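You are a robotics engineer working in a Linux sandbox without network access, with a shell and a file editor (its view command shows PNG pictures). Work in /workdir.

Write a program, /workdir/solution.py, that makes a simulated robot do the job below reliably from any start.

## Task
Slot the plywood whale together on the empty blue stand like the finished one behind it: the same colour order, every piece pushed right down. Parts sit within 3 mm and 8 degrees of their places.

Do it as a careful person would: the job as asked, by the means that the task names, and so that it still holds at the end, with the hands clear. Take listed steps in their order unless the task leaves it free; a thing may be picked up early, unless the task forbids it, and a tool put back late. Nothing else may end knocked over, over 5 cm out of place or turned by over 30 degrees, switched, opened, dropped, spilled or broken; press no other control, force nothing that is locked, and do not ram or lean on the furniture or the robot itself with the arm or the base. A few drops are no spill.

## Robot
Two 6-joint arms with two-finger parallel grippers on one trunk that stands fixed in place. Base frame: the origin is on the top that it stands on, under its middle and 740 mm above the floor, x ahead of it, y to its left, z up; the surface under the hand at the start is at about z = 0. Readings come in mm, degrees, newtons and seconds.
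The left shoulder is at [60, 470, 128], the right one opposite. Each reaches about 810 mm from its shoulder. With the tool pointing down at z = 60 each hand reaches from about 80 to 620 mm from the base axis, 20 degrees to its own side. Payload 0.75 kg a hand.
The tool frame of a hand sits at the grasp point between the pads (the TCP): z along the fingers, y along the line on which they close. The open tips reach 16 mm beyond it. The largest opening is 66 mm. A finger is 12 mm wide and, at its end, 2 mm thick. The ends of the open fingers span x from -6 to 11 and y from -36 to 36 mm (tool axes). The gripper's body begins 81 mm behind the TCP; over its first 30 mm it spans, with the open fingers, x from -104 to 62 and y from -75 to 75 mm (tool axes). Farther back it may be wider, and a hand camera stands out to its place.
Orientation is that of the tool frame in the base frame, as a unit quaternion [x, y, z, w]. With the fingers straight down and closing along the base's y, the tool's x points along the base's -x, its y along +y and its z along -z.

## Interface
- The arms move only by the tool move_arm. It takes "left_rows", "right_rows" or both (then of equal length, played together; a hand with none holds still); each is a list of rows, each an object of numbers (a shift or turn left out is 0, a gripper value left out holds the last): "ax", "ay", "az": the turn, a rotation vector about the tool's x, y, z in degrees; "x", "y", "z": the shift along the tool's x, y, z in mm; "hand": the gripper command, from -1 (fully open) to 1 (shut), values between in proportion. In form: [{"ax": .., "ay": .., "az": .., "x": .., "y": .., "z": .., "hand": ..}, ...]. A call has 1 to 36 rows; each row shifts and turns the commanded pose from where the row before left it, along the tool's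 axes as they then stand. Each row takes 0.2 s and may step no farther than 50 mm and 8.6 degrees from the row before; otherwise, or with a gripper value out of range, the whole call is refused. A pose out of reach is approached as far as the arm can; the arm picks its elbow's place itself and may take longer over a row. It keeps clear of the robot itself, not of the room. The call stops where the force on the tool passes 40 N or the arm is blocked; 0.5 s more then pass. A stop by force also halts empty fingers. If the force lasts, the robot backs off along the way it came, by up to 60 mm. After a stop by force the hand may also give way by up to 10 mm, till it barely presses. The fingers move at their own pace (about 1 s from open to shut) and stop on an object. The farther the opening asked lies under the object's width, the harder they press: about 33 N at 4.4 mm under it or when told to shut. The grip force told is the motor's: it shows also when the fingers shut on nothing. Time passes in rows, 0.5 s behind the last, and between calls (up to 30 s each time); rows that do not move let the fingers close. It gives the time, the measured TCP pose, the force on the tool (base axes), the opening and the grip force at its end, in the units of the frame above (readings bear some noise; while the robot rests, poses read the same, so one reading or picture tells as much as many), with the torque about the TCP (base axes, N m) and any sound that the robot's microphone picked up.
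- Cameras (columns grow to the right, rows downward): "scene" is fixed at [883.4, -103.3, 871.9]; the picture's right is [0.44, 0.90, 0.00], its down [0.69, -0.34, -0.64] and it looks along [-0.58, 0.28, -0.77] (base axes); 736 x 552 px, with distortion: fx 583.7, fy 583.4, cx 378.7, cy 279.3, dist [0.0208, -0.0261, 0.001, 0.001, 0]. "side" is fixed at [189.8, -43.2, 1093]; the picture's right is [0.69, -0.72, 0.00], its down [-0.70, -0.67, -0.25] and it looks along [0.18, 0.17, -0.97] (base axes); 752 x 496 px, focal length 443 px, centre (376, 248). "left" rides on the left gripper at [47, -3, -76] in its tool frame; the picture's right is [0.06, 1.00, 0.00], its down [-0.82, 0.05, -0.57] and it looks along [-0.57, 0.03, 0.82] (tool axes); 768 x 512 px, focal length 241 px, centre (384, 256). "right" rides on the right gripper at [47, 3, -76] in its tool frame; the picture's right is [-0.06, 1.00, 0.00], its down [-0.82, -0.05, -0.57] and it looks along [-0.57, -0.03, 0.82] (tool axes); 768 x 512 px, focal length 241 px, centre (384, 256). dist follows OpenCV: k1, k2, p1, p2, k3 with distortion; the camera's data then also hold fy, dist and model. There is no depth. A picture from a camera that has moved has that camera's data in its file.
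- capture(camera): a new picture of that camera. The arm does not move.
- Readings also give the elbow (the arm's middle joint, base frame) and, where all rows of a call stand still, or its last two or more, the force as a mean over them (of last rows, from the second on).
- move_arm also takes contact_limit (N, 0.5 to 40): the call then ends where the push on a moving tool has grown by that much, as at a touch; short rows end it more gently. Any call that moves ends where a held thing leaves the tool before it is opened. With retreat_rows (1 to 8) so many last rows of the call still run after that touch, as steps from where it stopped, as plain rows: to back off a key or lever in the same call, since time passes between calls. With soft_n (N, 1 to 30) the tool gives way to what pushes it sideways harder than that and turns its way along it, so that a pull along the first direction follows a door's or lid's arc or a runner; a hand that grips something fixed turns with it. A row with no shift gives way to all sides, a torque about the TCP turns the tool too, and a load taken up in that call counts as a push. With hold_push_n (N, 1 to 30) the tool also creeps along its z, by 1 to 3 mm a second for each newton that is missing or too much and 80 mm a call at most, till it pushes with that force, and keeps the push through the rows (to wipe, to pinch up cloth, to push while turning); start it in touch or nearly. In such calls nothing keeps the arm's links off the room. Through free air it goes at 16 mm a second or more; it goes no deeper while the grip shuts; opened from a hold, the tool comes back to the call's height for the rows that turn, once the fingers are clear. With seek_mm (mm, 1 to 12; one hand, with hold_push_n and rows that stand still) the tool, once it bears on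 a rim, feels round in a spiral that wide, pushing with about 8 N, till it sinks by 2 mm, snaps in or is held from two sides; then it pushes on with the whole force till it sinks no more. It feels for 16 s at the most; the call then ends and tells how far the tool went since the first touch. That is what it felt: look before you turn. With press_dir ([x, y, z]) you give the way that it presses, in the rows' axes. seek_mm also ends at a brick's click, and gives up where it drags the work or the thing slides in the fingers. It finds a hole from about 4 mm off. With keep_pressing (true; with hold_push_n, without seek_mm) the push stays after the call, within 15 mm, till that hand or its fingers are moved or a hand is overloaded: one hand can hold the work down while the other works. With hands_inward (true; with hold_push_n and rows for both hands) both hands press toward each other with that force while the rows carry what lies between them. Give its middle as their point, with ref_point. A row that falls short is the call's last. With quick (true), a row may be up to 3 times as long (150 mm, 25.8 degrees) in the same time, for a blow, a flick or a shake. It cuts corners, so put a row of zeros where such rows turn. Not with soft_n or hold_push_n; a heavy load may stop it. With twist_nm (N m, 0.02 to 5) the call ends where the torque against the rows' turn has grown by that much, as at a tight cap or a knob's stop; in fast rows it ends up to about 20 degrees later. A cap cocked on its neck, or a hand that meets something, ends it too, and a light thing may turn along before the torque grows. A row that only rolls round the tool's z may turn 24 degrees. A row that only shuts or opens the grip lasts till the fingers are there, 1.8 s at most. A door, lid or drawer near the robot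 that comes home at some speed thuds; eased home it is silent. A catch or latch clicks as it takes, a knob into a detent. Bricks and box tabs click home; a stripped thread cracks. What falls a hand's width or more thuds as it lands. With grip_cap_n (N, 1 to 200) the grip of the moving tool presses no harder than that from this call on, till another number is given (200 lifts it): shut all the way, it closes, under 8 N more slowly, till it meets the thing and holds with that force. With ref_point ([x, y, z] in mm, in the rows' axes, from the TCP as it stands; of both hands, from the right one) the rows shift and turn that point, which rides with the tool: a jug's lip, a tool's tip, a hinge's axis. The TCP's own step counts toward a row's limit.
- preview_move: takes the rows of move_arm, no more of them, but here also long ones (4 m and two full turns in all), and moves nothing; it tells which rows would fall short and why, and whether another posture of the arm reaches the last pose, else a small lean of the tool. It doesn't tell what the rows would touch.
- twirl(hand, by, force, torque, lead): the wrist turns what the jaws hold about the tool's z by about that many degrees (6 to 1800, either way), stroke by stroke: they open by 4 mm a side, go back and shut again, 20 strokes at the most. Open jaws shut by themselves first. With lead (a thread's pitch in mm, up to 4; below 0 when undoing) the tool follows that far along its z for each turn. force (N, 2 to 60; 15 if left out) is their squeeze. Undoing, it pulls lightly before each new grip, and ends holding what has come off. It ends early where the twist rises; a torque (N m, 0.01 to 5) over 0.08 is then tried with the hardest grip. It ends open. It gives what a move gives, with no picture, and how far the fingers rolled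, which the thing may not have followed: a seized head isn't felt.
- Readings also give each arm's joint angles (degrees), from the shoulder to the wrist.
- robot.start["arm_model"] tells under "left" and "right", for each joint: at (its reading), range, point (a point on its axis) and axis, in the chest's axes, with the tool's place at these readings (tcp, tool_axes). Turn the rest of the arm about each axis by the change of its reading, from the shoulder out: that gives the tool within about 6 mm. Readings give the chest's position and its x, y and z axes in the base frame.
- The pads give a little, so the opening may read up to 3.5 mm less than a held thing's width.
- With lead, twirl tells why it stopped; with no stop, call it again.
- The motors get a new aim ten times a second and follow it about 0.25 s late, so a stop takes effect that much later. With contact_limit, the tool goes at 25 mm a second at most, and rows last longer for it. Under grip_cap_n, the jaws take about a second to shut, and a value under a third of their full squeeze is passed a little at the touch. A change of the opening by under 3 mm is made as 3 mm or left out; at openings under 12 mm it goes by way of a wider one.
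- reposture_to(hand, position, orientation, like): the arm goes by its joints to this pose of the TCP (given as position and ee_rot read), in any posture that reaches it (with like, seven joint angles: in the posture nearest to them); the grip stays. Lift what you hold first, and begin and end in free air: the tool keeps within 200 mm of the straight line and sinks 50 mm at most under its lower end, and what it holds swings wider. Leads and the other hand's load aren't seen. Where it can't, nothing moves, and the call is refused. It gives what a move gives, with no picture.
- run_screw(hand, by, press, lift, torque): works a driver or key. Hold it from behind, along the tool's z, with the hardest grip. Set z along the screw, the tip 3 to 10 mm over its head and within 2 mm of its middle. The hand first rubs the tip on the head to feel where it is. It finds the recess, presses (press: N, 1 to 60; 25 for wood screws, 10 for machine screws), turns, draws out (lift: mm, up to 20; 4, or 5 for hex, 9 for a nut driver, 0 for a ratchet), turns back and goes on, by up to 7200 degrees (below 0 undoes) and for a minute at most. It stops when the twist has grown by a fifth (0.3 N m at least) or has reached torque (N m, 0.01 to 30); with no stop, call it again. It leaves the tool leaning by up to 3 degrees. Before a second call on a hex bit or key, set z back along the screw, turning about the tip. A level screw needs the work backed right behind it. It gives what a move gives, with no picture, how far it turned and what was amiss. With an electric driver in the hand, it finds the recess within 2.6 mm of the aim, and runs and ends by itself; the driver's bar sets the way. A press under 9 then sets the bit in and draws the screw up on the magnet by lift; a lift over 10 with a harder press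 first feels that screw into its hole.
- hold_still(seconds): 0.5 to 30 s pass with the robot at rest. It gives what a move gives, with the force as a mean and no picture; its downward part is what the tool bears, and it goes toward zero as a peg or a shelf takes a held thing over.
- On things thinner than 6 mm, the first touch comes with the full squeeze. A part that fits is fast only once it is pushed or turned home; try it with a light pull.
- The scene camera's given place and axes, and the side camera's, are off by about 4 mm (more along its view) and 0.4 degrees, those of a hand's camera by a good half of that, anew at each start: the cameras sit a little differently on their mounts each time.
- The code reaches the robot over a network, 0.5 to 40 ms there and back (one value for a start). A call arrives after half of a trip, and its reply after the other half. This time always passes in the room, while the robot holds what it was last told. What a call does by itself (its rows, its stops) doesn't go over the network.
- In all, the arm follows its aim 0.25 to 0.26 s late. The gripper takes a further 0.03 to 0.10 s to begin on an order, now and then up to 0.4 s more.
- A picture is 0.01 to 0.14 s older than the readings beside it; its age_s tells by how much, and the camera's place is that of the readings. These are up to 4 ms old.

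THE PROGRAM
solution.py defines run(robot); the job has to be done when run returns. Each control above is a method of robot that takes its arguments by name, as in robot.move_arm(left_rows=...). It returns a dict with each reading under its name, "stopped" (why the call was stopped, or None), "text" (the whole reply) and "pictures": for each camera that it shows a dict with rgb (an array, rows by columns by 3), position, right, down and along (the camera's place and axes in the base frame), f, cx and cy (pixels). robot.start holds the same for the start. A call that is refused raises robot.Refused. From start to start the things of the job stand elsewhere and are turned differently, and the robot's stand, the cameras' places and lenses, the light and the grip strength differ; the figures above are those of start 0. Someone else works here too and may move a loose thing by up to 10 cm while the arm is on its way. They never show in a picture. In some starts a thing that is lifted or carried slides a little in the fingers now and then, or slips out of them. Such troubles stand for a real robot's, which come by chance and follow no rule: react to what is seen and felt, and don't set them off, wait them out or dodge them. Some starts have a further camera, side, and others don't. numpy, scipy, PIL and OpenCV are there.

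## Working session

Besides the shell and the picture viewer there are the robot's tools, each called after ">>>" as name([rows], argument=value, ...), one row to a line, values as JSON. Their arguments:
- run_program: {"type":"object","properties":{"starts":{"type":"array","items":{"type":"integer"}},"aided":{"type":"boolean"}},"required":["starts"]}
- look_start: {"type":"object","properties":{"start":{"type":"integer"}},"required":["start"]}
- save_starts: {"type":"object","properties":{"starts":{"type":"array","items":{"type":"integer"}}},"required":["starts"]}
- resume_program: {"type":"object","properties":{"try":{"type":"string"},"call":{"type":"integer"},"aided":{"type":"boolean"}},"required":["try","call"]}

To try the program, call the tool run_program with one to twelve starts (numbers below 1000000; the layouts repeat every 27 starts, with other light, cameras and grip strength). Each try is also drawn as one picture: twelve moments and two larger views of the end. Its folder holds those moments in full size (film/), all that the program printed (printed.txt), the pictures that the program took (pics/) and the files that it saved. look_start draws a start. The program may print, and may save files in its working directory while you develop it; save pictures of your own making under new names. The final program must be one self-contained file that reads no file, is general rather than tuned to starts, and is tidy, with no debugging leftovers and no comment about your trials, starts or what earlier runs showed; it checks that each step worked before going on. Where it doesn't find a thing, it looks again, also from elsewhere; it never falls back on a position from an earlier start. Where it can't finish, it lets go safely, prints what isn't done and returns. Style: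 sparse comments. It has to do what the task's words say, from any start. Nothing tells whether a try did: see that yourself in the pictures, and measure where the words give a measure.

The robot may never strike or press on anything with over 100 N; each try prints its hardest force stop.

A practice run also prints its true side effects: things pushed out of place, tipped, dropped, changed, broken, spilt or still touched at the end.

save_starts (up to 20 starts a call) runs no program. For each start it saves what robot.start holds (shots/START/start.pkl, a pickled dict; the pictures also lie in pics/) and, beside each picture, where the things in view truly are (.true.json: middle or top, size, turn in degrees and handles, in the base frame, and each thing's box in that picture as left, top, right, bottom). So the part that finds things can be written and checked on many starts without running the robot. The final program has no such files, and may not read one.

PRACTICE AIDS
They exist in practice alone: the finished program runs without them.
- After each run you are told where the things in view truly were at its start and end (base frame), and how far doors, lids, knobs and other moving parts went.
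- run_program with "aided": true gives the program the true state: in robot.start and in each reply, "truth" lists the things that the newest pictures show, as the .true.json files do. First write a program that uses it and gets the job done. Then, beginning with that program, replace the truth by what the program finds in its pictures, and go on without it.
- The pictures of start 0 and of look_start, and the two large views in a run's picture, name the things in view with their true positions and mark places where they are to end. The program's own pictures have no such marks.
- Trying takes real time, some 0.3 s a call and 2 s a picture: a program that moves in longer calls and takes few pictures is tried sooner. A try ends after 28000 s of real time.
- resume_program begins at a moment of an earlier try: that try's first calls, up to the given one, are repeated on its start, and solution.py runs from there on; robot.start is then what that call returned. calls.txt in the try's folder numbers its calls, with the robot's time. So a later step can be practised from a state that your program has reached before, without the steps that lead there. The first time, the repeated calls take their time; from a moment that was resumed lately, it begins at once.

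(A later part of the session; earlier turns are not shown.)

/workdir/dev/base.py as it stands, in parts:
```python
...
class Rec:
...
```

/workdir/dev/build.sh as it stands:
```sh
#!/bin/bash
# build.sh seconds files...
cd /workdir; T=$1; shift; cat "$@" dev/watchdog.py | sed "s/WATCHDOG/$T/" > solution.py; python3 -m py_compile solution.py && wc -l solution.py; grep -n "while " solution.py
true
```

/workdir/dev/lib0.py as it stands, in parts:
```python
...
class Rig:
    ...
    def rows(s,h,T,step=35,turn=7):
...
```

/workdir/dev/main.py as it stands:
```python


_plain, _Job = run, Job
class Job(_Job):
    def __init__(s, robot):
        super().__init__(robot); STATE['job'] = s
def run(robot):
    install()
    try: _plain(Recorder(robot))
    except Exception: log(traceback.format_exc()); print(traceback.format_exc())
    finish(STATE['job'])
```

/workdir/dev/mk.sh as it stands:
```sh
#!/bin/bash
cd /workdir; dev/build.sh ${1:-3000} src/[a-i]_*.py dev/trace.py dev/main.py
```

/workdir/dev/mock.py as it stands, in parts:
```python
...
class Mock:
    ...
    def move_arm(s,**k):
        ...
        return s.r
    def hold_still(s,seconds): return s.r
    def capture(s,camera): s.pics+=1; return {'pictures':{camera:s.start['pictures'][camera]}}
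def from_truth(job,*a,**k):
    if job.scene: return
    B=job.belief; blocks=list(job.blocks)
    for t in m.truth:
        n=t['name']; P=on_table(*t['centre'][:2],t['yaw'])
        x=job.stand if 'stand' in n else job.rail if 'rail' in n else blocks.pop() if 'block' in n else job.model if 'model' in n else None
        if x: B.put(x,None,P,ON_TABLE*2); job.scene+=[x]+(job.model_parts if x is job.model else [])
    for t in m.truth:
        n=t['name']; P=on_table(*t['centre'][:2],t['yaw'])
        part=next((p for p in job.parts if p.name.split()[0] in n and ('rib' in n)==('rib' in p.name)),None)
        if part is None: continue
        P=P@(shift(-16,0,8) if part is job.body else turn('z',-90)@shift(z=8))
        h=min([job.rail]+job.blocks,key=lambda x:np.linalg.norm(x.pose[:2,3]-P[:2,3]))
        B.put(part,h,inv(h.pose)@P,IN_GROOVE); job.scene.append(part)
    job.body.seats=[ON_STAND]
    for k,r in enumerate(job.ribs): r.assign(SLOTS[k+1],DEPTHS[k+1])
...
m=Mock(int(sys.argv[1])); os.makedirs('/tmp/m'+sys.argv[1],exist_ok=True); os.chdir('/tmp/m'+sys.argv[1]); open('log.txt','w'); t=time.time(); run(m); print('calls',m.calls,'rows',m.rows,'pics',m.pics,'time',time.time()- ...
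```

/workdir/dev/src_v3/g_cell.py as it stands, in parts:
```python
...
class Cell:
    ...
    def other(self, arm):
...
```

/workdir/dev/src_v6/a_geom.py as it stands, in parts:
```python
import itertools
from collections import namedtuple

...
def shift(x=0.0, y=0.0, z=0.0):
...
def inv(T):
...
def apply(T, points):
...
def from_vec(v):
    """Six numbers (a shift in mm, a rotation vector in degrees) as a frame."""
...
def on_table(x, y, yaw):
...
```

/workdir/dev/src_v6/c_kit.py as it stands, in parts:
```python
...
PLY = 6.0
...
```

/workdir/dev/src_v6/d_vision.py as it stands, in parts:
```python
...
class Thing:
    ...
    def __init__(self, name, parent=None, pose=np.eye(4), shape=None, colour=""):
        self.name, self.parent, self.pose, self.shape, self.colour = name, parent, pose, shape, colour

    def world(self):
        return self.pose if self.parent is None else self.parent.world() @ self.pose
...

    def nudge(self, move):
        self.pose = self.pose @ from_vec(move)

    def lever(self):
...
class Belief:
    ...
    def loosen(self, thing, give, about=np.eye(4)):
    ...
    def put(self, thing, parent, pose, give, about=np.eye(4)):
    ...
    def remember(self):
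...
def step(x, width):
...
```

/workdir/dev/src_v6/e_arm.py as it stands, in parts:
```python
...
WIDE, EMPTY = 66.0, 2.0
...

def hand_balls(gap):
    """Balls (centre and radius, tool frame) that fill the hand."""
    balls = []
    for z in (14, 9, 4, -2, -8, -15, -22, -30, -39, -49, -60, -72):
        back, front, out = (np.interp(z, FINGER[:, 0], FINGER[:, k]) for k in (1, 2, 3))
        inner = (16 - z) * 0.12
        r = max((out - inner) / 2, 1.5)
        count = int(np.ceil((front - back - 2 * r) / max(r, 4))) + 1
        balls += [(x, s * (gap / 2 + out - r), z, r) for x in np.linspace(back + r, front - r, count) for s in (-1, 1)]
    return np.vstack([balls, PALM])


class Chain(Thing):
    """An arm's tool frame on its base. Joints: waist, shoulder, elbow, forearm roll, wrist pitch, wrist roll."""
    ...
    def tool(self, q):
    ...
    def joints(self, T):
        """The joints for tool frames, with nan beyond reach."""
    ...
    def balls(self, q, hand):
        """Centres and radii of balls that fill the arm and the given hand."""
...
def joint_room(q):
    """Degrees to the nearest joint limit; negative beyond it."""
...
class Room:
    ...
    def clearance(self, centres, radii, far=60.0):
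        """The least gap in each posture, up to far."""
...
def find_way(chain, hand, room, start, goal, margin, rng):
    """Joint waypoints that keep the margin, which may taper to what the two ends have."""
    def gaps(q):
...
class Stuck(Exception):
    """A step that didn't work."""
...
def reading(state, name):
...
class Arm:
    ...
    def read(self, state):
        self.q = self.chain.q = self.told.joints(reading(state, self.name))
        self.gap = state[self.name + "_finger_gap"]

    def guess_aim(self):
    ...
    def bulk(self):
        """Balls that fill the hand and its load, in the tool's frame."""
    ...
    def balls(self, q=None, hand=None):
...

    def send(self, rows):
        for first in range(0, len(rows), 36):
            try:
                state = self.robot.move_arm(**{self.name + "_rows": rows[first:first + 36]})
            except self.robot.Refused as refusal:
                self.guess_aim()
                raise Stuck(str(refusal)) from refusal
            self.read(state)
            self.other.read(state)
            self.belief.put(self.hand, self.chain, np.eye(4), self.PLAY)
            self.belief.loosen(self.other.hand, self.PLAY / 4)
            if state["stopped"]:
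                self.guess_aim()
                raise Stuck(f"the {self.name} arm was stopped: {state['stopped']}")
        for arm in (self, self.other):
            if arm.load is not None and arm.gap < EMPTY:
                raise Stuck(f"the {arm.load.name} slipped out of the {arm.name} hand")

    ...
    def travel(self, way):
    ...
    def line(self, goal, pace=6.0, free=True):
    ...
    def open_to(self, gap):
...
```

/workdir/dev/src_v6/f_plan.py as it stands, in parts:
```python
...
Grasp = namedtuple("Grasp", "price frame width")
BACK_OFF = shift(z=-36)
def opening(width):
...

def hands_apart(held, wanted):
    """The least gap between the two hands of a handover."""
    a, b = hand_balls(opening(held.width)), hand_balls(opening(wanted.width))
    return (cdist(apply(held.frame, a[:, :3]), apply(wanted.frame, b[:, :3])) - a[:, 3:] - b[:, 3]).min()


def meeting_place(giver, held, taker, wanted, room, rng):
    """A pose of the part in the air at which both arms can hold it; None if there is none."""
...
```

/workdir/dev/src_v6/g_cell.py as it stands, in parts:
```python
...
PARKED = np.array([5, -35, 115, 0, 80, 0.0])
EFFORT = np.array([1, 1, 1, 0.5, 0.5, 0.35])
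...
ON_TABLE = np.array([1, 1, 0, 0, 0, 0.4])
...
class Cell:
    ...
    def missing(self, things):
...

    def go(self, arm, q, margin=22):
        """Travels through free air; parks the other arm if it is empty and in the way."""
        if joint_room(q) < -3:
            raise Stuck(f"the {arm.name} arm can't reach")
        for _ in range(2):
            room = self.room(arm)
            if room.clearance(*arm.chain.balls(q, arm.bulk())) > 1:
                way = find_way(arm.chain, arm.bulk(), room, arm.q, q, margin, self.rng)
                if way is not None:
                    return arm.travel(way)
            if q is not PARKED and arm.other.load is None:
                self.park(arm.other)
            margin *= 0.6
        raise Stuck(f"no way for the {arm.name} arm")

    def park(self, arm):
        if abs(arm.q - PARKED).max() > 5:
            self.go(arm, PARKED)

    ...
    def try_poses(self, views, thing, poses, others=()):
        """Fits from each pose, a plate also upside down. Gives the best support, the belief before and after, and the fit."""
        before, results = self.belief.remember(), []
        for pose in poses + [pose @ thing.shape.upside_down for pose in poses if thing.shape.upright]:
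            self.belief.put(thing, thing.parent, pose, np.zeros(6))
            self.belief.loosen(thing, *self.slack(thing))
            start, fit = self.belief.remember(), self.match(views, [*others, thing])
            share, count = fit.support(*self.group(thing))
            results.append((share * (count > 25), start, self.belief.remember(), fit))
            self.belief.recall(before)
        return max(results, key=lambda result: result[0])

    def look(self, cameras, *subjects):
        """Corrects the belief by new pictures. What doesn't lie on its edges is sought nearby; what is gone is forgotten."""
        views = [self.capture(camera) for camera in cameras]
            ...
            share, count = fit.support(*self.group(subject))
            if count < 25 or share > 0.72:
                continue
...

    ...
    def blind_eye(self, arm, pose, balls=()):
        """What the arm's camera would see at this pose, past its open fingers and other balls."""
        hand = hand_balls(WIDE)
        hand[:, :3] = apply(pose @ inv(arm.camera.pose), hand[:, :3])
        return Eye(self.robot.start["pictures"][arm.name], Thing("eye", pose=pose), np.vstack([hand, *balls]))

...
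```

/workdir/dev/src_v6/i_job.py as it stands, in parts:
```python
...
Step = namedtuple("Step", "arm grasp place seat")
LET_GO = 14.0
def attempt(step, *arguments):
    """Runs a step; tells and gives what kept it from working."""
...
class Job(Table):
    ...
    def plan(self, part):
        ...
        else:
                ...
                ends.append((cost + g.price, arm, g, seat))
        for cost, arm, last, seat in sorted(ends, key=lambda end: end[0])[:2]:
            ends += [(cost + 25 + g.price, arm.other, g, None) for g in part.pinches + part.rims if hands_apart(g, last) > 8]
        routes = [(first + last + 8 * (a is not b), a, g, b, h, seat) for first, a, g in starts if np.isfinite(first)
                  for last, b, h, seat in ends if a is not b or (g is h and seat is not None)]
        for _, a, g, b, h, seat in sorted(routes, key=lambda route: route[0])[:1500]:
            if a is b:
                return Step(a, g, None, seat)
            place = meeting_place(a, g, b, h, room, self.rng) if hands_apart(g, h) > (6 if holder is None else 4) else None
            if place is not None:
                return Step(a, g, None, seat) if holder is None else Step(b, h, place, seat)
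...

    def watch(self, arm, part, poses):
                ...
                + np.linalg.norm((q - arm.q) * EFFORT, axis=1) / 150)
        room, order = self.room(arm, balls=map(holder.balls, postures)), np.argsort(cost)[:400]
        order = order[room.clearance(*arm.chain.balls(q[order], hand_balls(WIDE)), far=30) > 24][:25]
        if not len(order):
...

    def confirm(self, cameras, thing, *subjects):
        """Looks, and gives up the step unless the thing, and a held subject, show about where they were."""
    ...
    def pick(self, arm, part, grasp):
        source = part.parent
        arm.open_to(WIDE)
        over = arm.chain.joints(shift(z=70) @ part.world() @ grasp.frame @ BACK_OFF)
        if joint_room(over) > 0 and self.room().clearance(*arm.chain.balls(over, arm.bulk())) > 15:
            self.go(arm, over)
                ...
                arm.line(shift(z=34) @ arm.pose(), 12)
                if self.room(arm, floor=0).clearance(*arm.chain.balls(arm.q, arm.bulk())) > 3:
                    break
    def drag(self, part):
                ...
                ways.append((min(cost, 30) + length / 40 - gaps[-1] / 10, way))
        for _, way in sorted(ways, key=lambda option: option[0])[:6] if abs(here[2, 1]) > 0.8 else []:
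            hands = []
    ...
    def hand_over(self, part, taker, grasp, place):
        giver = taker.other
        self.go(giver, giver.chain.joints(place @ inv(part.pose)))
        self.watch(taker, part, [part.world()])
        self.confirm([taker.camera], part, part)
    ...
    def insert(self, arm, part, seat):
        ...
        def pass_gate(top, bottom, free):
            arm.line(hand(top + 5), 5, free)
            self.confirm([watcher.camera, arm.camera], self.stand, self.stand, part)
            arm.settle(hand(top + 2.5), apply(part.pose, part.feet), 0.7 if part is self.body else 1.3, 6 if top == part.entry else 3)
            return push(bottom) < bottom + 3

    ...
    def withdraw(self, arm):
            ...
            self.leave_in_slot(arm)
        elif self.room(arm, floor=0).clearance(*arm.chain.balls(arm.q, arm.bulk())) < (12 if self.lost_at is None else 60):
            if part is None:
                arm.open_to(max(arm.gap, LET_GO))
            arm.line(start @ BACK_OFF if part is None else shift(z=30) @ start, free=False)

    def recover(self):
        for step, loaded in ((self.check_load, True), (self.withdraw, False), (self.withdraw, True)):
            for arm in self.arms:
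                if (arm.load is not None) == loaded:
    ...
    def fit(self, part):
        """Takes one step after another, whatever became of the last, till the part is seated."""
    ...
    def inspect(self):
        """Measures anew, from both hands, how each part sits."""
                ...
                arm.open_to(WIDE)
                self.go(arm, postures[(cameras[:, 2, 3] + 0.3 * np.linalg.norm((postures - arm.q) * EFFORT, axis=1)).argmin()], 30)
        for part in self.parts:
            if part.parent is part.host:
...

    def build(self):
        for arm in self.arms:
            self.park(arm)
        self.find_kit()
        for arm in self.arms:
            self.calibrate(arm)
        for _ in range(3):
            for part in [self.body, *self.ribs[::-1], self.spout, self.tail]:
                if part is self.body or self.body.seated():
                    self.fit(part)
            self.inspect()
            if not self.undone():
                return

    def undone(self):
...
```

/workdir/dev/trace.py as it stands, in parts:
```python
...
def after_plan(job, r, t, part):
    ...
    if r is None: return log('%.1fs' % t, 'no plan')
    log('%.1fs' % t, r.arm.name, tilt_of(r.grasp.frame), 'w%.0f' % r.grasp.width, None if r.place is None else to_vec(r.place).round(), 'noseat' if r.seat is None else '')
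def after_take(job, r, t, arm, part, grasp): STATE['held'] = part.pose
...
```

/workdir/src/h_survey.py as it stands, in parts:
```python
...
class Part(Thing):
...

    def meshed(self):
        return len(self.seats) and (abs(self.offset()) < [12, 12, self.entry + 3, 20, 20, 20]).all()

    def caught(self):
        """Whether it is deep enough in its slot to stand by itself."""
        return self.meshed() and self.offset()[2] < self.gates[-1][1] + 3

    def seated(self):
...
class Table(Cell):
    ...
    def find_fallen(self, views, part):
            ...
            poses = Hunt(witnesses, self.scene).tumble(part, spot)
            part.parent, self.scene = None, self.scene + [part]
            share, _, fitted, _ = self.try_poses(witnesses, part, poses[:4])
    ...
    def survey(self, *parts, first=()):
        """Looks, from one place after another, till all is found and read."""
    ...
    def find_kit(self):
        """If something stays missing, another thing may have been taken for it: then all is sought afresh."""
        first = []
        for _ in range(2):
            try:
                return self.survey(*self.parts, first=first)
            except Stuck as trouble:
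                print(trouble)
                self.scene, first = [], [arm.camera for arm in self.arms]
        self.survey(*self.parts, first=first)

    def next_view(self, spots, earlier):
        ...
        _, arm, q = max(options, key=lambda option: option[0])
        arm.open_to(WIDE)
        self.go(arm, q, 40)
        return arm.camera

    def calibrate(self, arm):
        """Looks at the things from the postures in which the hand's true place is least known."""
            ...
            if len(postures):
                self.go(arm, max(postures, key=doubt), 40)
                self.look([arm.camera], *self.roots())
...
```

```bash
cd /workdir; cat > dev/q1.py <<'E'
exec(open('dev/base.py').read())
for run in ('015_start15','015_start18','015_start26','015_start23'):
    r=Rec(run)
    for h in ('left','right'):
        ch=Chain(np.round(np.add(r.start["chest position"], r.start["arm_model"][h]["point"][1])))
        d=np.array([ch.joints(reading(x[2],h))-np.delete(x[2][h+'_joint angles'],2) for x in [(0,0,r.start)]+r.log if h+'_position' in x[2]])
        print(run,h,abs(d).max(0),d[0])
E
python3 dev/q1.py; grep -h -A1 "plan " runs/01[235]*/log.txt | grep "w6 \[" | awk '{print $4}' | sort | uniq -c | sort -rn | head -30
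```

```text
015_start15 left [0.19 0.27 0.41 0.23 0.21 0.36] [ 0.03 -0.09  0.04 -0.02 -0.04  0.02]
015_start15 right [0.21 0.36 0.51 0.47 0.22 0.49] [ 0.04 -0.1   0.07 -0.01 -0.06  0.05]
015_start18 left [0.13 0.41 0.69 0.25 0.26 0.42] [-0.05 -0.13  0.16  0.01 -0.13  0.06]
015_start18 right [0.41 0.24 0.4  0.4  0.27 0.44] [ 0.09 -0.15  0.18 -0.11 -0.03  0.05]
015_start26 left [0.07 1.79 3.52 0.12 1.79 0.15] [ 0.04 -1.79  3.52 -0.03 -1.79 -0.  ]
015_start26 right [0.12 0.17 0.14 0.16 0.17 0.16] [-0.06 -0.09  0.13  0.01 -0.03  0.02]
015_start23 left [0.22 0.2  0.47 0.28 0.19 0.37] [-0.04 -0.17  0.22 -0.1  -0.11  0.03]
015_start23 right [0.14 0.53 1.01 0.29 0.55 0.27] [ 0.02 -0.07  0.08 -0.14 -0.04 -0.02]
      5 70@-5,100
      4 70@-4,75
      3 40@24,64
      3 40@16,78
      3 40@16,47
      3 40@-2,53
      3 40@-17,60
      2 50@4,54
      2 50@18,52
      2 50@18,44
      2 50@-18,52
      2 40@2,53
      2 40@17,86
      2 40@17,68
      2 40@17,60
      2 40@-17,86
      2 30@-16,42
      1 80@-6,63
      1 71@11,13
      1 60@-0,64
      1 50@18,81
      1 50@0,64
      1 50@-4,54
      1 50@-17,70
      1 50@-0,64
      1 40@-17,68
      1 40@-16,84
      1 40@-16,78
      1 30@16,80
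```

```bash
cd /workdir; python3 - <<'E'
def sub(p, *pairs):
    s=open(p).read()
    for a,b in pairs:
        assert s.count(a)==1,(p,a,s.count(a))
        s=s.replace(a,b)
    open(p,'w').write(s)
sub('src/a_geom.py',("import itertools\n","import functools\nimport itertools\n"))
sub('src/e_arm.py',
("def hand_balls(gap):\n","@functools.lru_cache\ndef hand_balls(gap):\n"),
("""        self.q = self.chain.q = self.told.joints(reading(state, self.name))
""","""        coarse, fine = np.delete(state[self.name + "_joint angles"], 2), self.told.joints(reading(state, self.name))
        self.q = self.chain.q = fine if abs(fine - coarse).max() < 2 else coarse
"""),
("""    def send(self, rows):
        for first in range(0, len(rows), 36):
            try:
                state = self.robot.move_arm(**{self.name + "_rows": rows[first:first + 36]})
            except self.robot.Refused as refusal:
                self.guess_aim()
                raise Stuck(str(refusal)) from refusal
            self.read(state)
            self.other.read(state)
            self.belief.put(self.hand, self.chain, np.eye(4), self.PLAY)
            self.belief.loosen(self.other.hand, self.PLAY / 4)
            if state["stopped"]:
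                self.guess_aim()
                raise Stuck(f"the {self.name} arm was stopped: {state['stopped']}")
""","""    def order(self, control, **arguments):
        try:
            state = control(**arguments)
        except self.robot.Refused as refusal:
            self.guess_aim()
            raise Stuck(str(refusal)) from refusal
        self.read(state)
        self.other.read(state)
        self.belief.put(self.hand, self.chain, np.eye(4), self.PLAY)
        self.belief.loosen(self.other.hand, self.PLAY / 4)
        if state["stopped"]:
            self.guess_aim()
            raise Stuck(f"the {self.name} arm was stopped: {state['stopped']}")

    def bend(self):
        \"\"\"Rows may fold a stretched elbow the wrong way, so it is first bent by its joints.\"\"\"
        if self.q[2] < 18:
            q = self.q + [0, -12, 18, 0, -6, 0]
            T = self.told.tool(q)
            self.order(self.robot.reposture_to, hand=self.name, position=T[:3, 3].tolist(),
                       orientation=Rotation.from_matrix(T[:3, :3]).as_quat().tolist(), like=np.insert(q, 2, 0).tolist())
            self.guess_aim()

    def send(self, rows):
        for first in range(0, len(rows), 36):
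            self.order(self.robot.move_arm, **{self.name + "_rows": rows[first:first + 36]})
"""))
sub('src/d_vision.py',
("self.name, self.parent, self.pose, self.shape, self.colour = name, parent, pose, shape, colour\n",
 "self.name, self.parent, self.pose, self.shape, self.colour = name, parent, pose, shape, colour\n        self.tumbled = False\n"),
("""    def nudge(self, move):
        self.pose = self.pose @ from_vec(move)
""","""    def meshed(self):
        return False

    def nudge(self, move):
        self.pose = self.pose @ from_vec(move)
"""))
sub('src/g_cell.py',
('''        """Fits from each pose, a plate also upside down. Gives the best support, the belief before and after, and the fit."""
        before, results = self.belief.remember(), []
        for pose in poses + [pose @ thing.shape.upside_down for pose in poses if thing.shape.upright]:
''','''        """Fits from each pose, a tumbled thing also upside down. Gives the best support, the belief before and after, and the fit."""
        before, results, captive = self.belief.remember(), [], thing.parent is not None and thing.meshed()
        for pose in poses + [pose @ thing.shape.upside_down for pose in poses if thing.tumbled]:
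'''),
("results.append((share * (count > 25), start,","results.append((share * (count > 25 and (thing.meshed() or not captive)), start,"),
("if count < 25 or share > 0.72:","if count < 25 or share > (0.88 if subject.tumbled else 0.72):"),
("""        hand = hand_balls(WIDE)
""","""        hand = hand_balls(WIDE).copy()
"""))
sub('src/h_survey.py',
("return len(self.seats) and (abs(","return bool(self.seats) and (abs("),
("part.parent, self.scene = None, self.scene + [part]","part.parent, part.tumbled, self.scene = None, True, self.scene + [part]"))
sub('src/i_job.py',
("""        for _, a, g, b, h, seat in sorted(routes, key=lambda route: route[0])[:1500]:
            if a is b:
                return Step(a, g, None, seat)
            place = meeting_place(a, g, b, h, room, self.rng) if hands_apart(g, h) > (6 if holder is None else 4) else None
""","""        routes = [(cost + (0 if a is b else crowding(g, h)), a, g, b, h, seat) for cost, a, g, b, h, seat in cheapest(routes, 1500)]
        for _, a, g, b, h, seat in cheapest(routes, 200):
            if a is b:
                return Step(a, g, None, seat)
            place = meeting_place(a, g, b, h, room, self.rng)
"""),
("for cost, arm, last, seat in sorted(ends, key=lambda end: end[0])[:2]:","for cost, arm, last, seat in cheapest(ends, 2):"),
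("if hands_apart(g, last) > 8]","if crowding(g, last) < 5]"),
("for _, way in sorted(ways, key=lambda option: option[0])[:6] if","for _, way in cheapest(ways, 6) if"),
("""        arm.open_to(WIDE)
        self.go(arm, q[order[cost[order].argmin()]])
""","""        arm.open_to(WIDE)
        self.go_to_any(arm, q[order[np.argsort(cost[order])]])
"""),
("""        self.confirm([watcher.camera, arm.camera], self.stand, self.stand, part)
        for top, bottom""","""        self.confirm([watcher.camera, arm.camera], self.stand, self.stand, part)
        part.tumbled = False
        for top, bottom"""),
("""                self.go(arm, postures[(cameras[:, 2, 3] + 0.3 * np.linalg.norm((postures - arm.q) * EFFORT, axis=1)).argmin()], 30)
""","""                self.go_to_any(arm, postures[np.argsort(cameras[:, 2, 3] + 0.3 * np.linalg.norm((postures - arm.q) * EFFORT, axis=1))], 30)
"""),
("""    def build(self):
        for arm in self.arms:
            self.park(arm)
        self.find_kit()
        for arm in self.arms:
            self.calibrate(arm)
        for _ in range(3):
            for part in [self.body, *self.ribs[::-1], self.spout, self.tail]:
                if part is self.body or self.body.seated():
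                    self.fit(part)
            self.inspect()
            if not self.undone():
                return
""","""    def insist(self, step, *arguments):
        for _ in range(2):
            if attempt(step, *arguments) is None:
                return
            self.recover()
        step(*arguments)

    def build(self):
        for arm in self.arms:
            attempt(arm.bend)
            self.insist(self.park, arm)
        self.insist(self.find_kit)
        for arm in self.arms:
            self.insist(self.calibrate, arm)
        for _ in range(3):
            for part in [self.body, *self.ribs[::-1], self.spout, self.tail]:
                if self.missing(self.holders):
                    self.insist(self.survey)
                if part is self.body or self.body.seated():
                    self.fit(part)
            self.insist(self.inspect)
            if not self.undone():
                return
"""))
sub('src/f_plan.py',
('''def hands_apart(held, wanted):
    """The least gap between the two hands of a handover."""
    a, b = hand_balls(opening(held.width)), hand_balls(opening(wanted.width))
    return (cdist(apply(held.frame, a[:, :3]), apply(wanted.frame, b[:, :3])) - a[:, 3:] - b[:, 3]).min()
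''','''def crowding(held, wanted):
    """A cost for how near the two hands of a handover come; inf if they might touch."""
    a, b = hand_balls(opening(held.width)), hand_balls(opening(wanted.width))
    gap = (cdist(apply(held.frame, a[:, :3]), apply(wanted.frame, b[:, :3])) - a[:, 3:] - b[:, 3]).min()
    return np.inf if gap < 4 else (max(0, 13 - gap) / 2) ** 2


def cheapest(options, count):
    """Of options that begin with their cost."""
    return sorted((option for option in options if np.isfinite(option[0])), key=lambda option: option[0])[:count]
'''))
sub('src/g_cell.py',
("""    def go(self, arm, q, margin=22):
        \"\"\"Travels through free air; parks the other arm if it is empty and in the way.\"\"\"
        if joint_room(q) < -3:
            raise Stuck(f"the {arm.name} arm can't reach")
        for _ in range(2):
            room = self.room(arm)
            if room.clearance(*arm.chain.balls(q, arm.bulk())) > 1:
                way = find_way(arm.chain, arm.bulk(), room, arm.q, q, margin, self.rng)
                if way is not None:
                    return arm.travel(way)
            if q is not PARKED and arm.other.load is None:
                self.park(arm.other)
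            margin *= 0.6
        raise Stuck(f"no way for the {arm.name} arm")
""","""    def go_to_any(self, arm, postures, margin=22):
        \"\"\"Travels through free air to the first posture that has a way; parks the other arm if it is empty and hinders.\"\"\"
        for _ in range(2):
            room = self.room(arm)
            for q in postures[:4]:
                if joint_room(q) > -3 and room.clearance(*arm.chain.balls(q, arm.bulk())) > 1:
                    way = find_way(arm.chain, arm.bulk(), room, arm.q, q, margin, self.rng)
                    if way is not None:
                        return arm.travel(way)
            if postures[0] is not PARKED and arm.other.load is None:
                self.park(arm.other)
            margin *= 0.6
        raise Stuck(f"no way for the {arm.name} arm")

    def go(self, arm, q, margin=22):
        self.go_to_any(arm, [q], margin)
"""))
sub('src/h_survey.py',
("""        \"\"\"If something stays missing, another thing may have been taken for it: then all is sought afresh.\"\"\"
        first = []
        for _ in range(2):
            try:
                return self.survey(*self.parts, first=first)
            except Stuck as trouble:
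                print(trouble)
                self.scene, first = [], [arm.camera for arm in self.arms]
        self.survey(*self.parts, first=first)
""","""        \"\"\"Seeks all afresh, since on an earlier try one thing may have been taken for another.\"\"\"
        first = [arm.camera for arm in self.arms] if self.scene else []
        self.scene = []
        self.survey(*self.parts, first=first)
"""),
("self.go(arm, max(postures, key=doubt), 40)","self.go_to_any(arm, sorted(postures, key=doubt, reverse=True), 40)"))
E
sed -i 's/s.r\[h+._ee_rot.\]=Rotation.from_matrix(T\[:3,:3\]).as_quat()/&; s.r[h+"_joint angles"]=np.insert(Chain(np.array([60,470 if h=="left" else -470,128.])).joints(T),2,0)/' dev/mock.py
python3 - <<'E'
p='/workdir/dev/mock.py'; s=open(p).read()
s=s.replace("    def hold_still","""    def reposture_to(s,hand,position,orientation,like):
        s.r=dict(s.r); s.r[hand+'_position']=position; s.r[hand+'_ee_rot']=orientation; s.r[hand+'_joint angles']=like; return s.r
    def hold_still""")
open(p,'w').write(s)
E
grep -n "hands_apart" src/*; dev/mk.sh 4000; (timeout 300 python3 dev/mock.py 26 --blind | tail -3) & (timeout 300 python3 dev/mock.py 20 --blind | tail -3); wait; cat dev/tab.py; ls shots | wc -l
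```

```text
2005 solution.py
1559:    """Builds the whale: one hand holds a part while the other's camera watches it go in."""
The whale is finished.
real 19 cpu 19 calls 248
calls 248 rows 2772 pics 139 time 18.64754557609558
The whale is finished.
real 20 cpu 21 calls 256
calls 255 rows 2948 pics 141 time 20.30775547027588
import json,glob,pickle,numpy as np
def truth(s):
    T={}
    for f in sorted(glob.glob(f'shots/{s}/pics/*.true.json')):
        for t in json.load(open(f))['things']:
            k=t['name']
            if k=='grooved block': k+=str(t['centre'])
            T[k]=t
    return T
if __name__=='__main__':
  for s in range(40):
    T=truth(s); d=pickle.load(open(f'shots/{s}/start.pkl','rb'))
    print('---',s, list(d['pictures']), 'scene',d['pictures']['scene']['position'],d['pictures']['scene']['rgb'].shape,d['pictures']['scene']['f'],'L',d['left_position'],'R',d['right_position'],'sh',d['arm_model']['left']['point'][1],d['chest position'])
    if s<28:
      print('; '.join(f"{k.replace('whale ','').split('[')[0]} {int(t['centre'][0])},{int(t['centre'][1])}@{int(t['yaw'])}" for k,t in T.items()))
40
```

```bash
cd /workdir; python3 - <<'E'
p='dev/mock.py'; s=open(p).read()
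s=s.replace("""    for t in m.truth:
        n=t['name']; P=on_table(*t['centre'][:2],t['yaw'])
        part=""","""    body=next(t for t in m.truth if 'body' in t['name'])
    if job.rail not in job.scene: B.put(job.rail,None,on_table(*body['centre'][:2],body['yaw'])@shift(-16),ON_TABLE); job.scene.append(job.rail)
    if job.model not in job.scene: B.put(job.model,None,on_table(0,-230,90) if job.stand.pose[0,3]>200 else on_table(440,0,90),ON_TABLE); job.scene+=[job.model]+job.model_parts
    print('mock missing',[x.name for x in job.missing(job.holders)],len(m.truth))
    for t in m.truth:
        n=t['name']; P=on_table(*t['centre'][:2],t['yaw'])
        part=""")
open(p,'w').write(s)
p='dev/trace.py'; s=open(p).read()
s=s.replace("'noseat' if r.seat is None else '')","'noseat' if r.seat is None else '', '' if r.place is None else 'crowd %.1f' % crowding(Grasp(0, inv(part.pose), PLY), r.grasp))")
open(p,'w').write(s)
E
dev/mk.sh 4000; seq 0 26 | timeout 560 xargs -P2 -I{} sh -c 'echo {} $(timeout 120 python3 dev/mock.py {} --blind 2>&1 | grep -v real | tail -8 | cut -c1-150) $(grep -o "crowd.*" /tmp/m{}/log.txt | cut -c7-)'
```

```text
2005 solution.py
1559:    """Builds the whale: one hand holds a part while the other's camera watches it go in."""
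0 mock missing [] 14 The whale is finished. calls 237 rows 2648 pics 137 time 16.973356246948242 0.0
1 mock missing [] 13 The whale is finished. calls 251 rows 2930 pics 139 time 17.065370321273804 0.0 0.0
3 mock missing [] 14 The whale is finished. calls 252 rows 2937 pics 139 time 18.235267400741577 0.0 0.0
2 mock missing [] 14 The whale is finished. calls 264 rows 2931 pics 143 time 19.910099029541016 0.0 0.0 0.0 0.0
4 mock missing [] 13 The whale is finished. calls 254 rows 2980 pics 139 time 17.838399410247803 0.0 0.0
5 mock missing [] 13 The whale is finished. calls 254 rows 2876 pics 141 time 17.184410333633423 0.0 0.0 0.0
6 mock missing ['block'] 12 Not in place: body, red rib, orange rib, yellow rib, green rib, blue rib, purple rib, spout, tail calls 16 rows 310 pics 12 time 1.7156281471252441
7 mock missing [] 13 The whale is finished. calls 262 rows 3102 pics 141 time 19.88463020324707 0.0 0.0 0.0
8 mock missing [] 13 The whale is finished. calls 257 rows 2962 pics 141 time 19.31674551963806 0.0 0.0 0.0
9 mock missing [] 14 The whale is finished. calls 247 rows 2844 pics 139 time 18.971810817718506 0.0 0.0
10 mock missing [] 14 The whale is finished. calls 237 rows 2763 pics 137 time 20.728055000305176 0.0
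11 mock missing [] 14 The whale is finished. calls 235 rows 2907 pics 135 time 19.632570505142212
12 mock missing [] 13 The whale is finished. calls 255 rows 2969 pics 141 time 19.106932401657104 0.0 0.0 0.0
14 mock missing [] 13 The whale is finished. calls 239 rows 2745 pics 137 time 18.982501745224 0.0
13 mock missing [] 14 no way for the right arm The whale is finished. calls 259 rows 2873 pics 141 time 38.04342341423035 0.0 0.0 0.0 0.0
15 mock missing [] 12 The whale is finished. calls 258 rows 2958 pics 141 time 20.419649124145508 0.0 0.0 0.0
16 mock missing [] 13 The whale is finished. calls 235 rows 2709 pics 137 time 17.59978938102722 0.0
17 mock missing [] 14 The whale is finished. calls 245 rows 2774 pics 139 time 20.402530193328857 0.0 0.0
19 mock missing [] 14 The whale is finished. calls 250 rows 2854 pics 139 time 20.764124631881714 0.0 0.0
18 mock missing [] 13 no way for the left arm The whale is finished. calls 240 rows 2794 pics 137 time 41.97943091392517 0.0 0.0
20 mock missing [] 14 The whale is finished. calls 248 rows 2772 pics 139 time 19.62701392173767 0.0 0.0
21 mock missing [] 14 no view of the body The whale is finished. calls 236 rows 2666 pics 137 time 19.306830644607544 0.0
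22 mock missing [] 14 The whale is finished. calls 253 rows 2774 pics 141 time 20.44623351097107 0.0 0.0 0.0
24 mock missing [] 14 The whale is finished. calls 238 rows 2777 pics 137 time 17.607372283935547 0.0
25 mock missing [] 12 The whale is finished. calls 259 rows 2898 pics 141 time 18.812076807022095 0.0 0.0 0.0
23 mock missing [] 13 no way for the right arm no way for the right arm no way for the right arm The whale is finished. calls 261 rows 2967 pics 141 time 43.94422388076782 0.0 0.0
26 mock missing [] 14 The whale is finished. calls 255 rows 2948 pics 141 time 17.179720640182495 0.0 0.0 0.0
```

```bash
cd /workdir; for n in 13 18 23 21; do echo == $n; grep -B7 -A8 "STUCK" /tmp/m$n/log.txt | grep -v look | cut -c1-170 | head -40; done; awk '$1>=303 && $1<=316' runs/015_start20/log.txt | cut -c1-170 | grep -v sweep; python3 dev/m.py 015_start20 2 0.8 325_right 329_right 340_right 344_right
```

```text
== 13
226   plan tail
226    0.2s right 40@2,53 w6 [ 173. -105.  299.   -2.   -2.   81.]  crowd 0.0
226   hand_over tail right
228     > l 44 free miss [-0. -0. -0.] [ 0.  0. -0. -0.  0.  0.] gap 4.5 F [-0. -0. -0.] q [ 70   7  72  32  48 -40]
228    watch right tail
228     grip 66.0
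229      gap 66.0 0.1
229     STUCK no way for the right arm
229   recover
229    grip 0.0
230     gap 4.5 0.0
230   plan tail
230    0.2s right 40@2,53 w6 [205.  36. 300.   1.  -6.  91.]  crowd 0.0
230   hand_over tail right
231     > l 12 free miss [ 0. -0. -0.] [ 0.  0. -0.  0. -0. -0.] gap 4.5 F [-0. -0. -0.] q [ 61 -16  95  28  51 -38]
231    watch right tail
== 18
205   plan tail
205    0.2s left 50@-30,65 w6 [201. -17. 240.  16.   4. -71.]  crowd 0.0
205   hand_over tail left
206     > r 28 free miss [-0.  0.  0.] [ 0. -0. -0. -0.  0.  0.] gap 4.5 F [ 0. -0. -1.] q [ 70   3  77   6  77 140]
206    watch left tail
206     grip 66.0
207      gap 66.0 0.1
207     STUCK no way for the left arm
207   recover
207    grip 0.0
208     gap 4.5 0.0
209     > l 7 push miss [0. 0. 0.] [ 0. -0.  0.  0.  0.  0.] gap 66.0 F [-0. -1. -0.] q [ 97  46  53 -72  70  92]
209   plan tail
209    0.2s left 50@-30,65 w6 [238.  16. 219.  11.   4. -56.]  crowd 0.0
209   hand_over tail left
210     > r 9 free miss [-0.  0.  0.] [ 0.  0.  0. -0.  0.  0.] gap 4.5 F [ 0. -0. -1.] q [ 64  19  58  12  87 120]
== 23
 34     gap 66.0 0.0
 35     > l 24 free miss [ 0. -0.  0.] [ 0.  0. -0.  0.  0. -0.] gap 66.0 F [0. 0. 0.] q [ 80  41  56 -49  64  76]
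 35          purple rib sup 1.00/100 
 35    grip 22.0
 36     gap 22.0 0.0
 36    park right
 36     STUCK no way for the right arm
 36   recover
 37     > l 7 push miss [-0.  0. -0.] [ 0. -0.  0.  0.  0.  0.] gap 22.0 F [0. 0. 0.] q [ 83  37  58 -49  67  77]
 38     > r 8 push miss [-0.  0.  0.] [ 0.  0. -0. -0.  0.  0.] gap 66.1 F [-1. -2. -2.] q [  92   20   92  -45   53 -140]
 38   plan purple rib
 38    0.4s left 50@-18,44 w6 None  
 38   pick left purple rib
 38    grip 66.0
 39     gap 66.0 0.0
 39    park right
 39     STUCK no way for the right arm
 39   recover
 40     > l 8 push miss [-0. -0. -0.] [ 0. -0.  0. -0. -0.  0.] gap 66.0 F [0. 0. 0.] q [ 85  34  59 -49  71  77]
 41     > r 7 push miss [-0.  0.  0.] [ 0.  0.  0.  0. -0.  0.] gap 66.1 F [-1. -2. -2.] q [  95   16   92  -44   57 -140]
 41   plan purple rib
 41    0.4s left 50@-18,44 w6 None  
 41   pick left purple rib
 41    park right
 41     STUCK no way for the right arm
 41   recover
 42     > l 8 push miss [-0.  0.  0.] [ 0. -0.  0. -0.  0. -0.] gap 66.0 F [0. 0. 0.] q [ 88  31  60 -48  75  78]
 43     > r 8 push miss [0. 0. 0.] [ 0.  0. -0.  0.  0. -0.] gap 66.1 F [-1. -2. -2.] q [  98   12   92  -43   61 -141]
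 43   plan purple rib
 43    0.4s left 50@-18,44 w6 None  
 43   pick left purple rib
 43    park right
 45      > r 55 free miss [-0.  0.  0.] [ 0. -0.  0. -0.  0.  0.] gap 66.1 F [-1. -2. -2.] q [  5 -35 115   0  80   0]
== 21
 20   plan body
 20    0.4s left 10@10,111 w6 None  
 20   insert left body
 20    park right
 21      > r 26 free miss [-0. -0. -0.] [-0. -0.  0.  0. -0. -0.] gap 65.9 F [ 0. -0. -0.] q [  5 -35 115   0  80   0]
 22     > l 12 free miss [ 0. -0. -0.] [ 0.  0.  0.  0. -0.  0.] gap 4.5 F [ 0.  0. -0.] q [ 62   9  92   4  70 -22]
 22    watch right body
 22     STUCK no view of the body
 22   recover
 22    grip 0.0
 23     gap 4.5 0.1
 23   plan body
 23    0.4s left 10@10,111 w6 None  
 23   insert left body
 24     > l 1 free miss [ 0. -0.  0.] [ 0.  0.  0. -0. -0.  0.] gap 4.5 F [ 0.  0. -0.] q [ 62   9  92   4  70 -22]
 24    watch right body
303     > r 1 push miss [-0.2 -0.1  0.1] [ 0.05  0.08 -0.15  0.05  0.31 -0.18] gap 4.8 F [ 1.  1. -0.] q [ 60  -8 120 -29  50  56]
303    grip 14.0
304     gap 13.8 0.1
305     > r 6 free miss [0.4 0.3 0.6] [ 0.04 -0.02 -0.04 -0.19 -0.04  0.12] gap 13.8 F [ 0. -1. -2.] q [ 62 -12 118 -28  57  55]
307     look le ri 0.5s chi 6 sta 0.89/1888
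307          red rib off [ 0.05 -0.1  -0.17 -0.1  -0.08 -0.06] sd [0.2 0.2 0.2 0.1 0.2 0.3] sup 0.96/210 in body  lean -0.2
307  fit spout
307   plan spout
307    0.7s left 50@18,52 w6 None 
307   pick left spout
309     > l 41 free miss [-1.4 -0.3  0.2] [ 0.17 -0.05 -0.09  0.25  0.14  0.22] gap 65.8 F [-0. -1. -1.] q [ 84   2 115 -48  86 124]
311      try block 1 0.85 0.6s
311     look le sc 1.3s chi 3 sta 0.92/468 rai 0.97/92 blo 0.87/218 blo 0.85/397 mod 0.79/306
311          spout sup 0.76/146 
311    grip 22.0
312     gap 21.9 0.0
313     > l 8 free miss [ 0.1 -0.1  0. ] [-0.04 -0.02 -0.02  0.04 -0.04 -0.38] gap 21.9 F [ 0.  1. -1.] q [ 84  10 121 -50  77 134]
314      try block 1 0.80 0.2s
314     look le 0.4s chi 0 sta 0.00/0 rai 0.00/0 blo 0.00/0 blo 0.69/283 mod 0.00/0
314          spout sup 0.50/102 
314    take left spout
315      > l 5 free miss [-0.2  0.5 -0.4] [ 0.06  0.1   0.05 -0.02  0.12 -0.01] gap 21.9 F [ 1.  2. -1.] q [ 82  11 123 -52  74 135]
316      > l 5 free miss [-0.1  0.1 -0.5] [-0.01 -0.03  0.11  0.01 -0.18  0.  ] gap 21.9 F [ 0. -2. -1.] q [ 79  12 124 -54  71 136]
316     grip 0.0
```

View /workdir/dev/a.png

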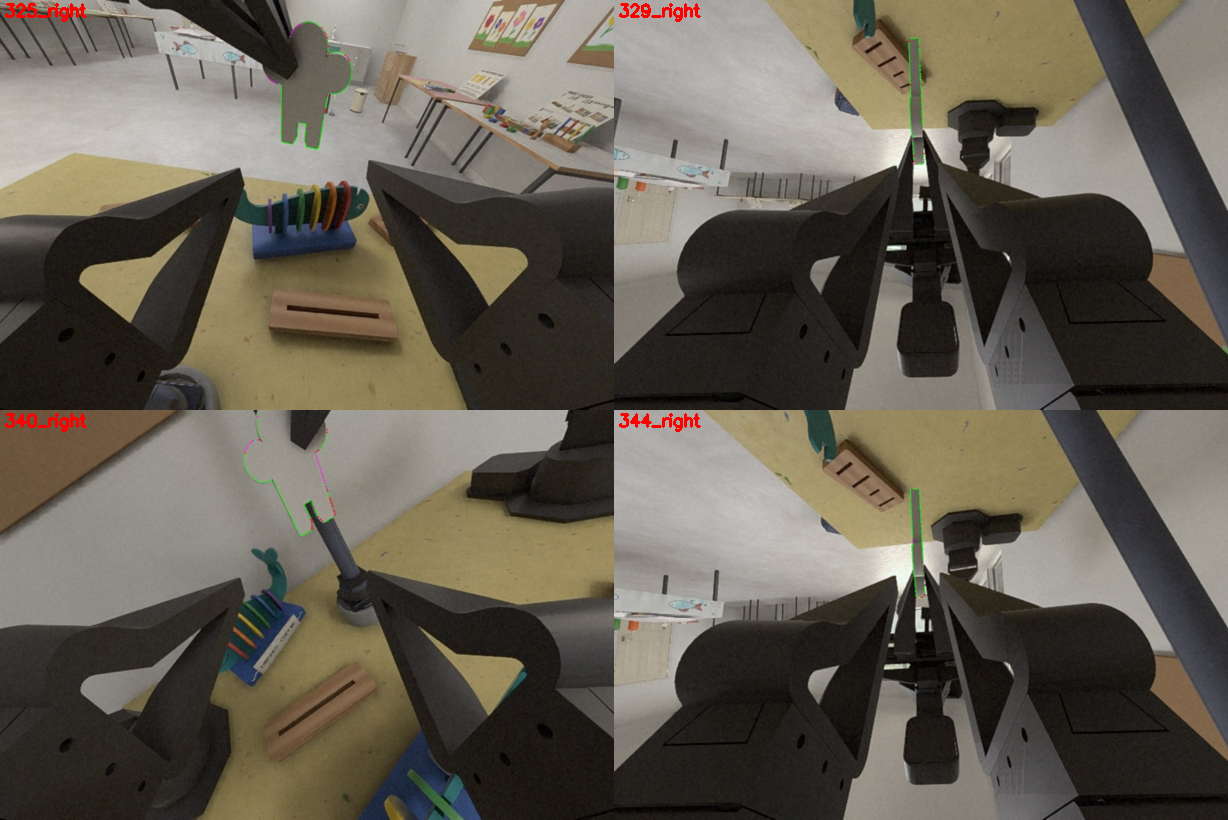

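```bash
cd /workdir; cat > dev/ed.py <<'E'
def sub(p, *pairs):
    s=open('/workdir/src/'+p).read()
    for a,b in pairs:
        assert s.count(a)==1,(p,a,s.count(a))
        s=s.replace(a,b)
    open('/workdir/src/'+p,'w').write(s)
E
python3 - <<'E'
import sys; sys.path.insert(0,'dev'); from ed import sub
sub('i_job.py',
("np.argsort(cost)[:400]\n","np.argsort(cost)\n"),
("""        source = part.parent
        arm.open_to(WIDE)
        over = arm.chain.joints(shift(z=70) @ part.world() @ grasp.frame @ BACK_OFF)
""","""        source, T = part.parent, part.world() @ grasp.frame
        arm.open_to(WIDE)
        over, *others = arm.chain.joints(np.array([shift(z=70) @ T @ BACK_OFF, T @ BACK_OFF, T, shift(z=90) @ T]))
        self.make_room(arm, [over, *others])
"""),
("""        elif self.room(arm, floor=0).clearance(*arm.chain.balls(arm.q, arm.bulk())) < (12 if self.lost_at is None else 60):
            if part is None:
                arm.open_to(max(arm.gap, LET_GO))
            arm.line(start @ BACK_OFF if part is None else shift(z=30) @ start, free=False)
""","""        else:
            goal = start @ BACK_OFF if part is None else shift(z=30) @ start
            now, then = self.gaps(arm, [arm.q, arm.chain.joints(goal)])
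            if now < (12 if self.lost_at is None else 60) and then > now - 1:
                if part is None:
                    arm.open_to(max(arm.gap, LET_GO))
                arm.line(goal, free=False)
"""),
("if self.room(arm, floor=0).clearance(*arm.chain.balls(arm.q, arm.bulk())) > 3:","if self.gaps(arm, [arm.q])[0] > 3:"))
sub('g_cell.py',
("""    def park(self, arm):
""","""    def gaps(self, arm, postures):
        return self.room(arm, floor=0).clearance(*arm.chain.balls(np.nan_to_num(postures), arm.bulk()))

    def make_room(self, arm, postures):
        \"\"\"Parks the other arm if it is near this one at any of the postures.\"\"\"
        other = arm.other.balls()
        for q in postures:
            own = arm.balls(np.nan_to_num(q))
            if (cdist(own[:, :3], other[:, :3]) - own[:, 3:] - other[:, 3]).min() < 50:
                return self.park(arm.other)

    def park(self, arm):
"""))
E
dev/mk.sh 4000; echo 13 18 21 23 | timeout 560 xargs -n1 -P2 sh -c 'echo $0 $(timeout 120 python3 dev/mock.py $0 --blind 2>&1 | grep -v real | tail -8 | cut -c1-150)'
```

```text
2020 solution.py
1570:    """Builds the whale: one hand holds a part while the other's camera watches it go in."""
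18 mock missing [] 13 The whale is finished. calls 238 rows 2738 pics 137 time 43.19486618041992
21 mock missing [] 14 The whale is finished. calls 235 rows 2682 pics 137 time 24.765655040740967
13 no way for the right arm no way for the right arm no way for the right arm no way for the right arm no way for the right arm no way for the right arm The whale is finished. calls 263 rows 2905 pics 141 time 90.37862467765808
23 mock missing [] 13 The whale is finished. calls 250 rows 2913 pics 139 time 25.90256667137146
```

```bash
cd /workdir; grep -B12 -A22 -m1 "STUCK" /tmp/m13/log.txt | grep -v look | cut -c1-170; grep -B2 STUCK /tmp/m13/log.txt | cut -c1-170
```

```text
219      > l 5 free miss [-0.  0.  0.] [ 0. -0.  0.  0.  0.  0.] gap 22.0 F [-0. -0. -0.] q [134   0 145 -54  78 148]
219     grip 0.0
220      gap 4.5 0.0
221     > l 6 push miss [ 0. -0. -0.] [ 0.  0.  0. -0. -0.  0.] gap 4.5 F [-0. -0. -0.] q [134  -4 143 -53  81 143]
222     > l 4 free miss [-0. -0.  0.] [ 0.  0.  0. -0. -0.  0.] gap 4.5 F [-0. -0. -0.] q [134 -10 141 -53  86 136]
222   plan tail
222    0.2s right 40@2,53 w6 [ 189. -100.  297.   -3.  -11.   87.]  crowd 0.0
222   hand_over tail right
224     > l 45 free miss [-0. -0.  0.] [ 0.  0. -0. -0. -0.  0.] gap 4.5 F [-0. -0. -0.] q [ 74   8  69  13  49 -27]
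224    watch right tail
224     grip 66.0
225      gap 66.0 0.1
225     STUCK no way for the right arm
225   recover
225    grip 0.0
226     gap 4.5 0.0
226   plan tail
226    0.2s right 40@2,53 w6 [191. -75. 243.   4.  -1.  89.]  crowd 0.0
226   hand_over tail right
226    park right
226     STUCK no way for the right arm
226   recover
226    grip 0.0
227     gap 4.5 0.0
227   plan tail
227    0.2s right 40@2,53 w6 [188. -93. 261.   3.  -9.  98.]  crowd 0.0
227   hand_over tail right
227    park right
227     STUCK no way for the right arm
227   recover
227    grip 0.0
228     gap 4.5 0.0
228   plan tail
228    0.2s right 40@2,53 w6 [124. -27. 297.   2.  -1.  77.]  crowd 0.0
228   hand_over tail right
224     grip 66.0
225      gap 66.0 0.1
225     STUCK no way for the right arm
--
226   hand_over tail right
226    park right
226     STUCK no way for the right arm
--
227   hand_over tail right
227    park right
227     STUCK no way for the right arm
--
228   hand_over tail right
228    park right
228     STUCK no way for the right arm
--
229   hand_over tail right
229    park right
229     STUCK no way for the right arm
--
230   hand_over tail right
230    park right
230     STUCK no way for the right arm
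--
231   hand_over tail right
231    park right
231     STUCK no way for the right arm
```

```bash
cd /workdir; python3 - <<'E'
import sys; sys.path.insert(0,'dev'); from ed import sub
sub('i_job.py',
("""        giver = taker.other
        self.go(giver,""","""        giver = taker.other
        self.park(taker)
        self.go(giver,"""),
("""        for step, loaded in ((self.check_load, True), (self.withdraw, False), (self.withdraw, True)):
""","""        for step, loaded in ((self.check_load, True), (self.withdraw, False), (self.withdraw, True),
                             (self.park, False), (self.park, True), (self.park, False)):
"""))
sub('g_cell.py',
("""        for _ in range(2):
            room = self.room(arm)
""","""        if arm.load is not None and arm.load.meshed():
            raise Stuck(f"the {arm.load.name} is still in its slot")
        for _ in range(2):
            room = self.room(arm)
"""))
E
dev/mk.sh 4000; echo 13 18 2 23 | timeout 560 xargs -n1 -P2 sh -c 'echo $0 $(timeout 120 python3 dev/mock.py $0 --blind 2>&1 | grep -v real | tail -8 | cut -c1-150)'
```

```text
2024 solution.py
1572:    """Builds the whale: one hand holds a part while the other's camera watches it go in."""
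13 mock missing [] 14 The whale is finished. calls 259 rows 2953 pics 141 time 32.208505630493164
18 mock missing [] 13 The whale is finished. calls 241 rows 2792 pics 137 time 46.237305879592896
2 mock missing [] 14 The whale is finished. calls 271 rows 3113 pics 143 time 39.5174503326416
23 mock missing [] 13 The whale is finished. calls 250 rows 2919 pics 139 time 31.16496777534485
```

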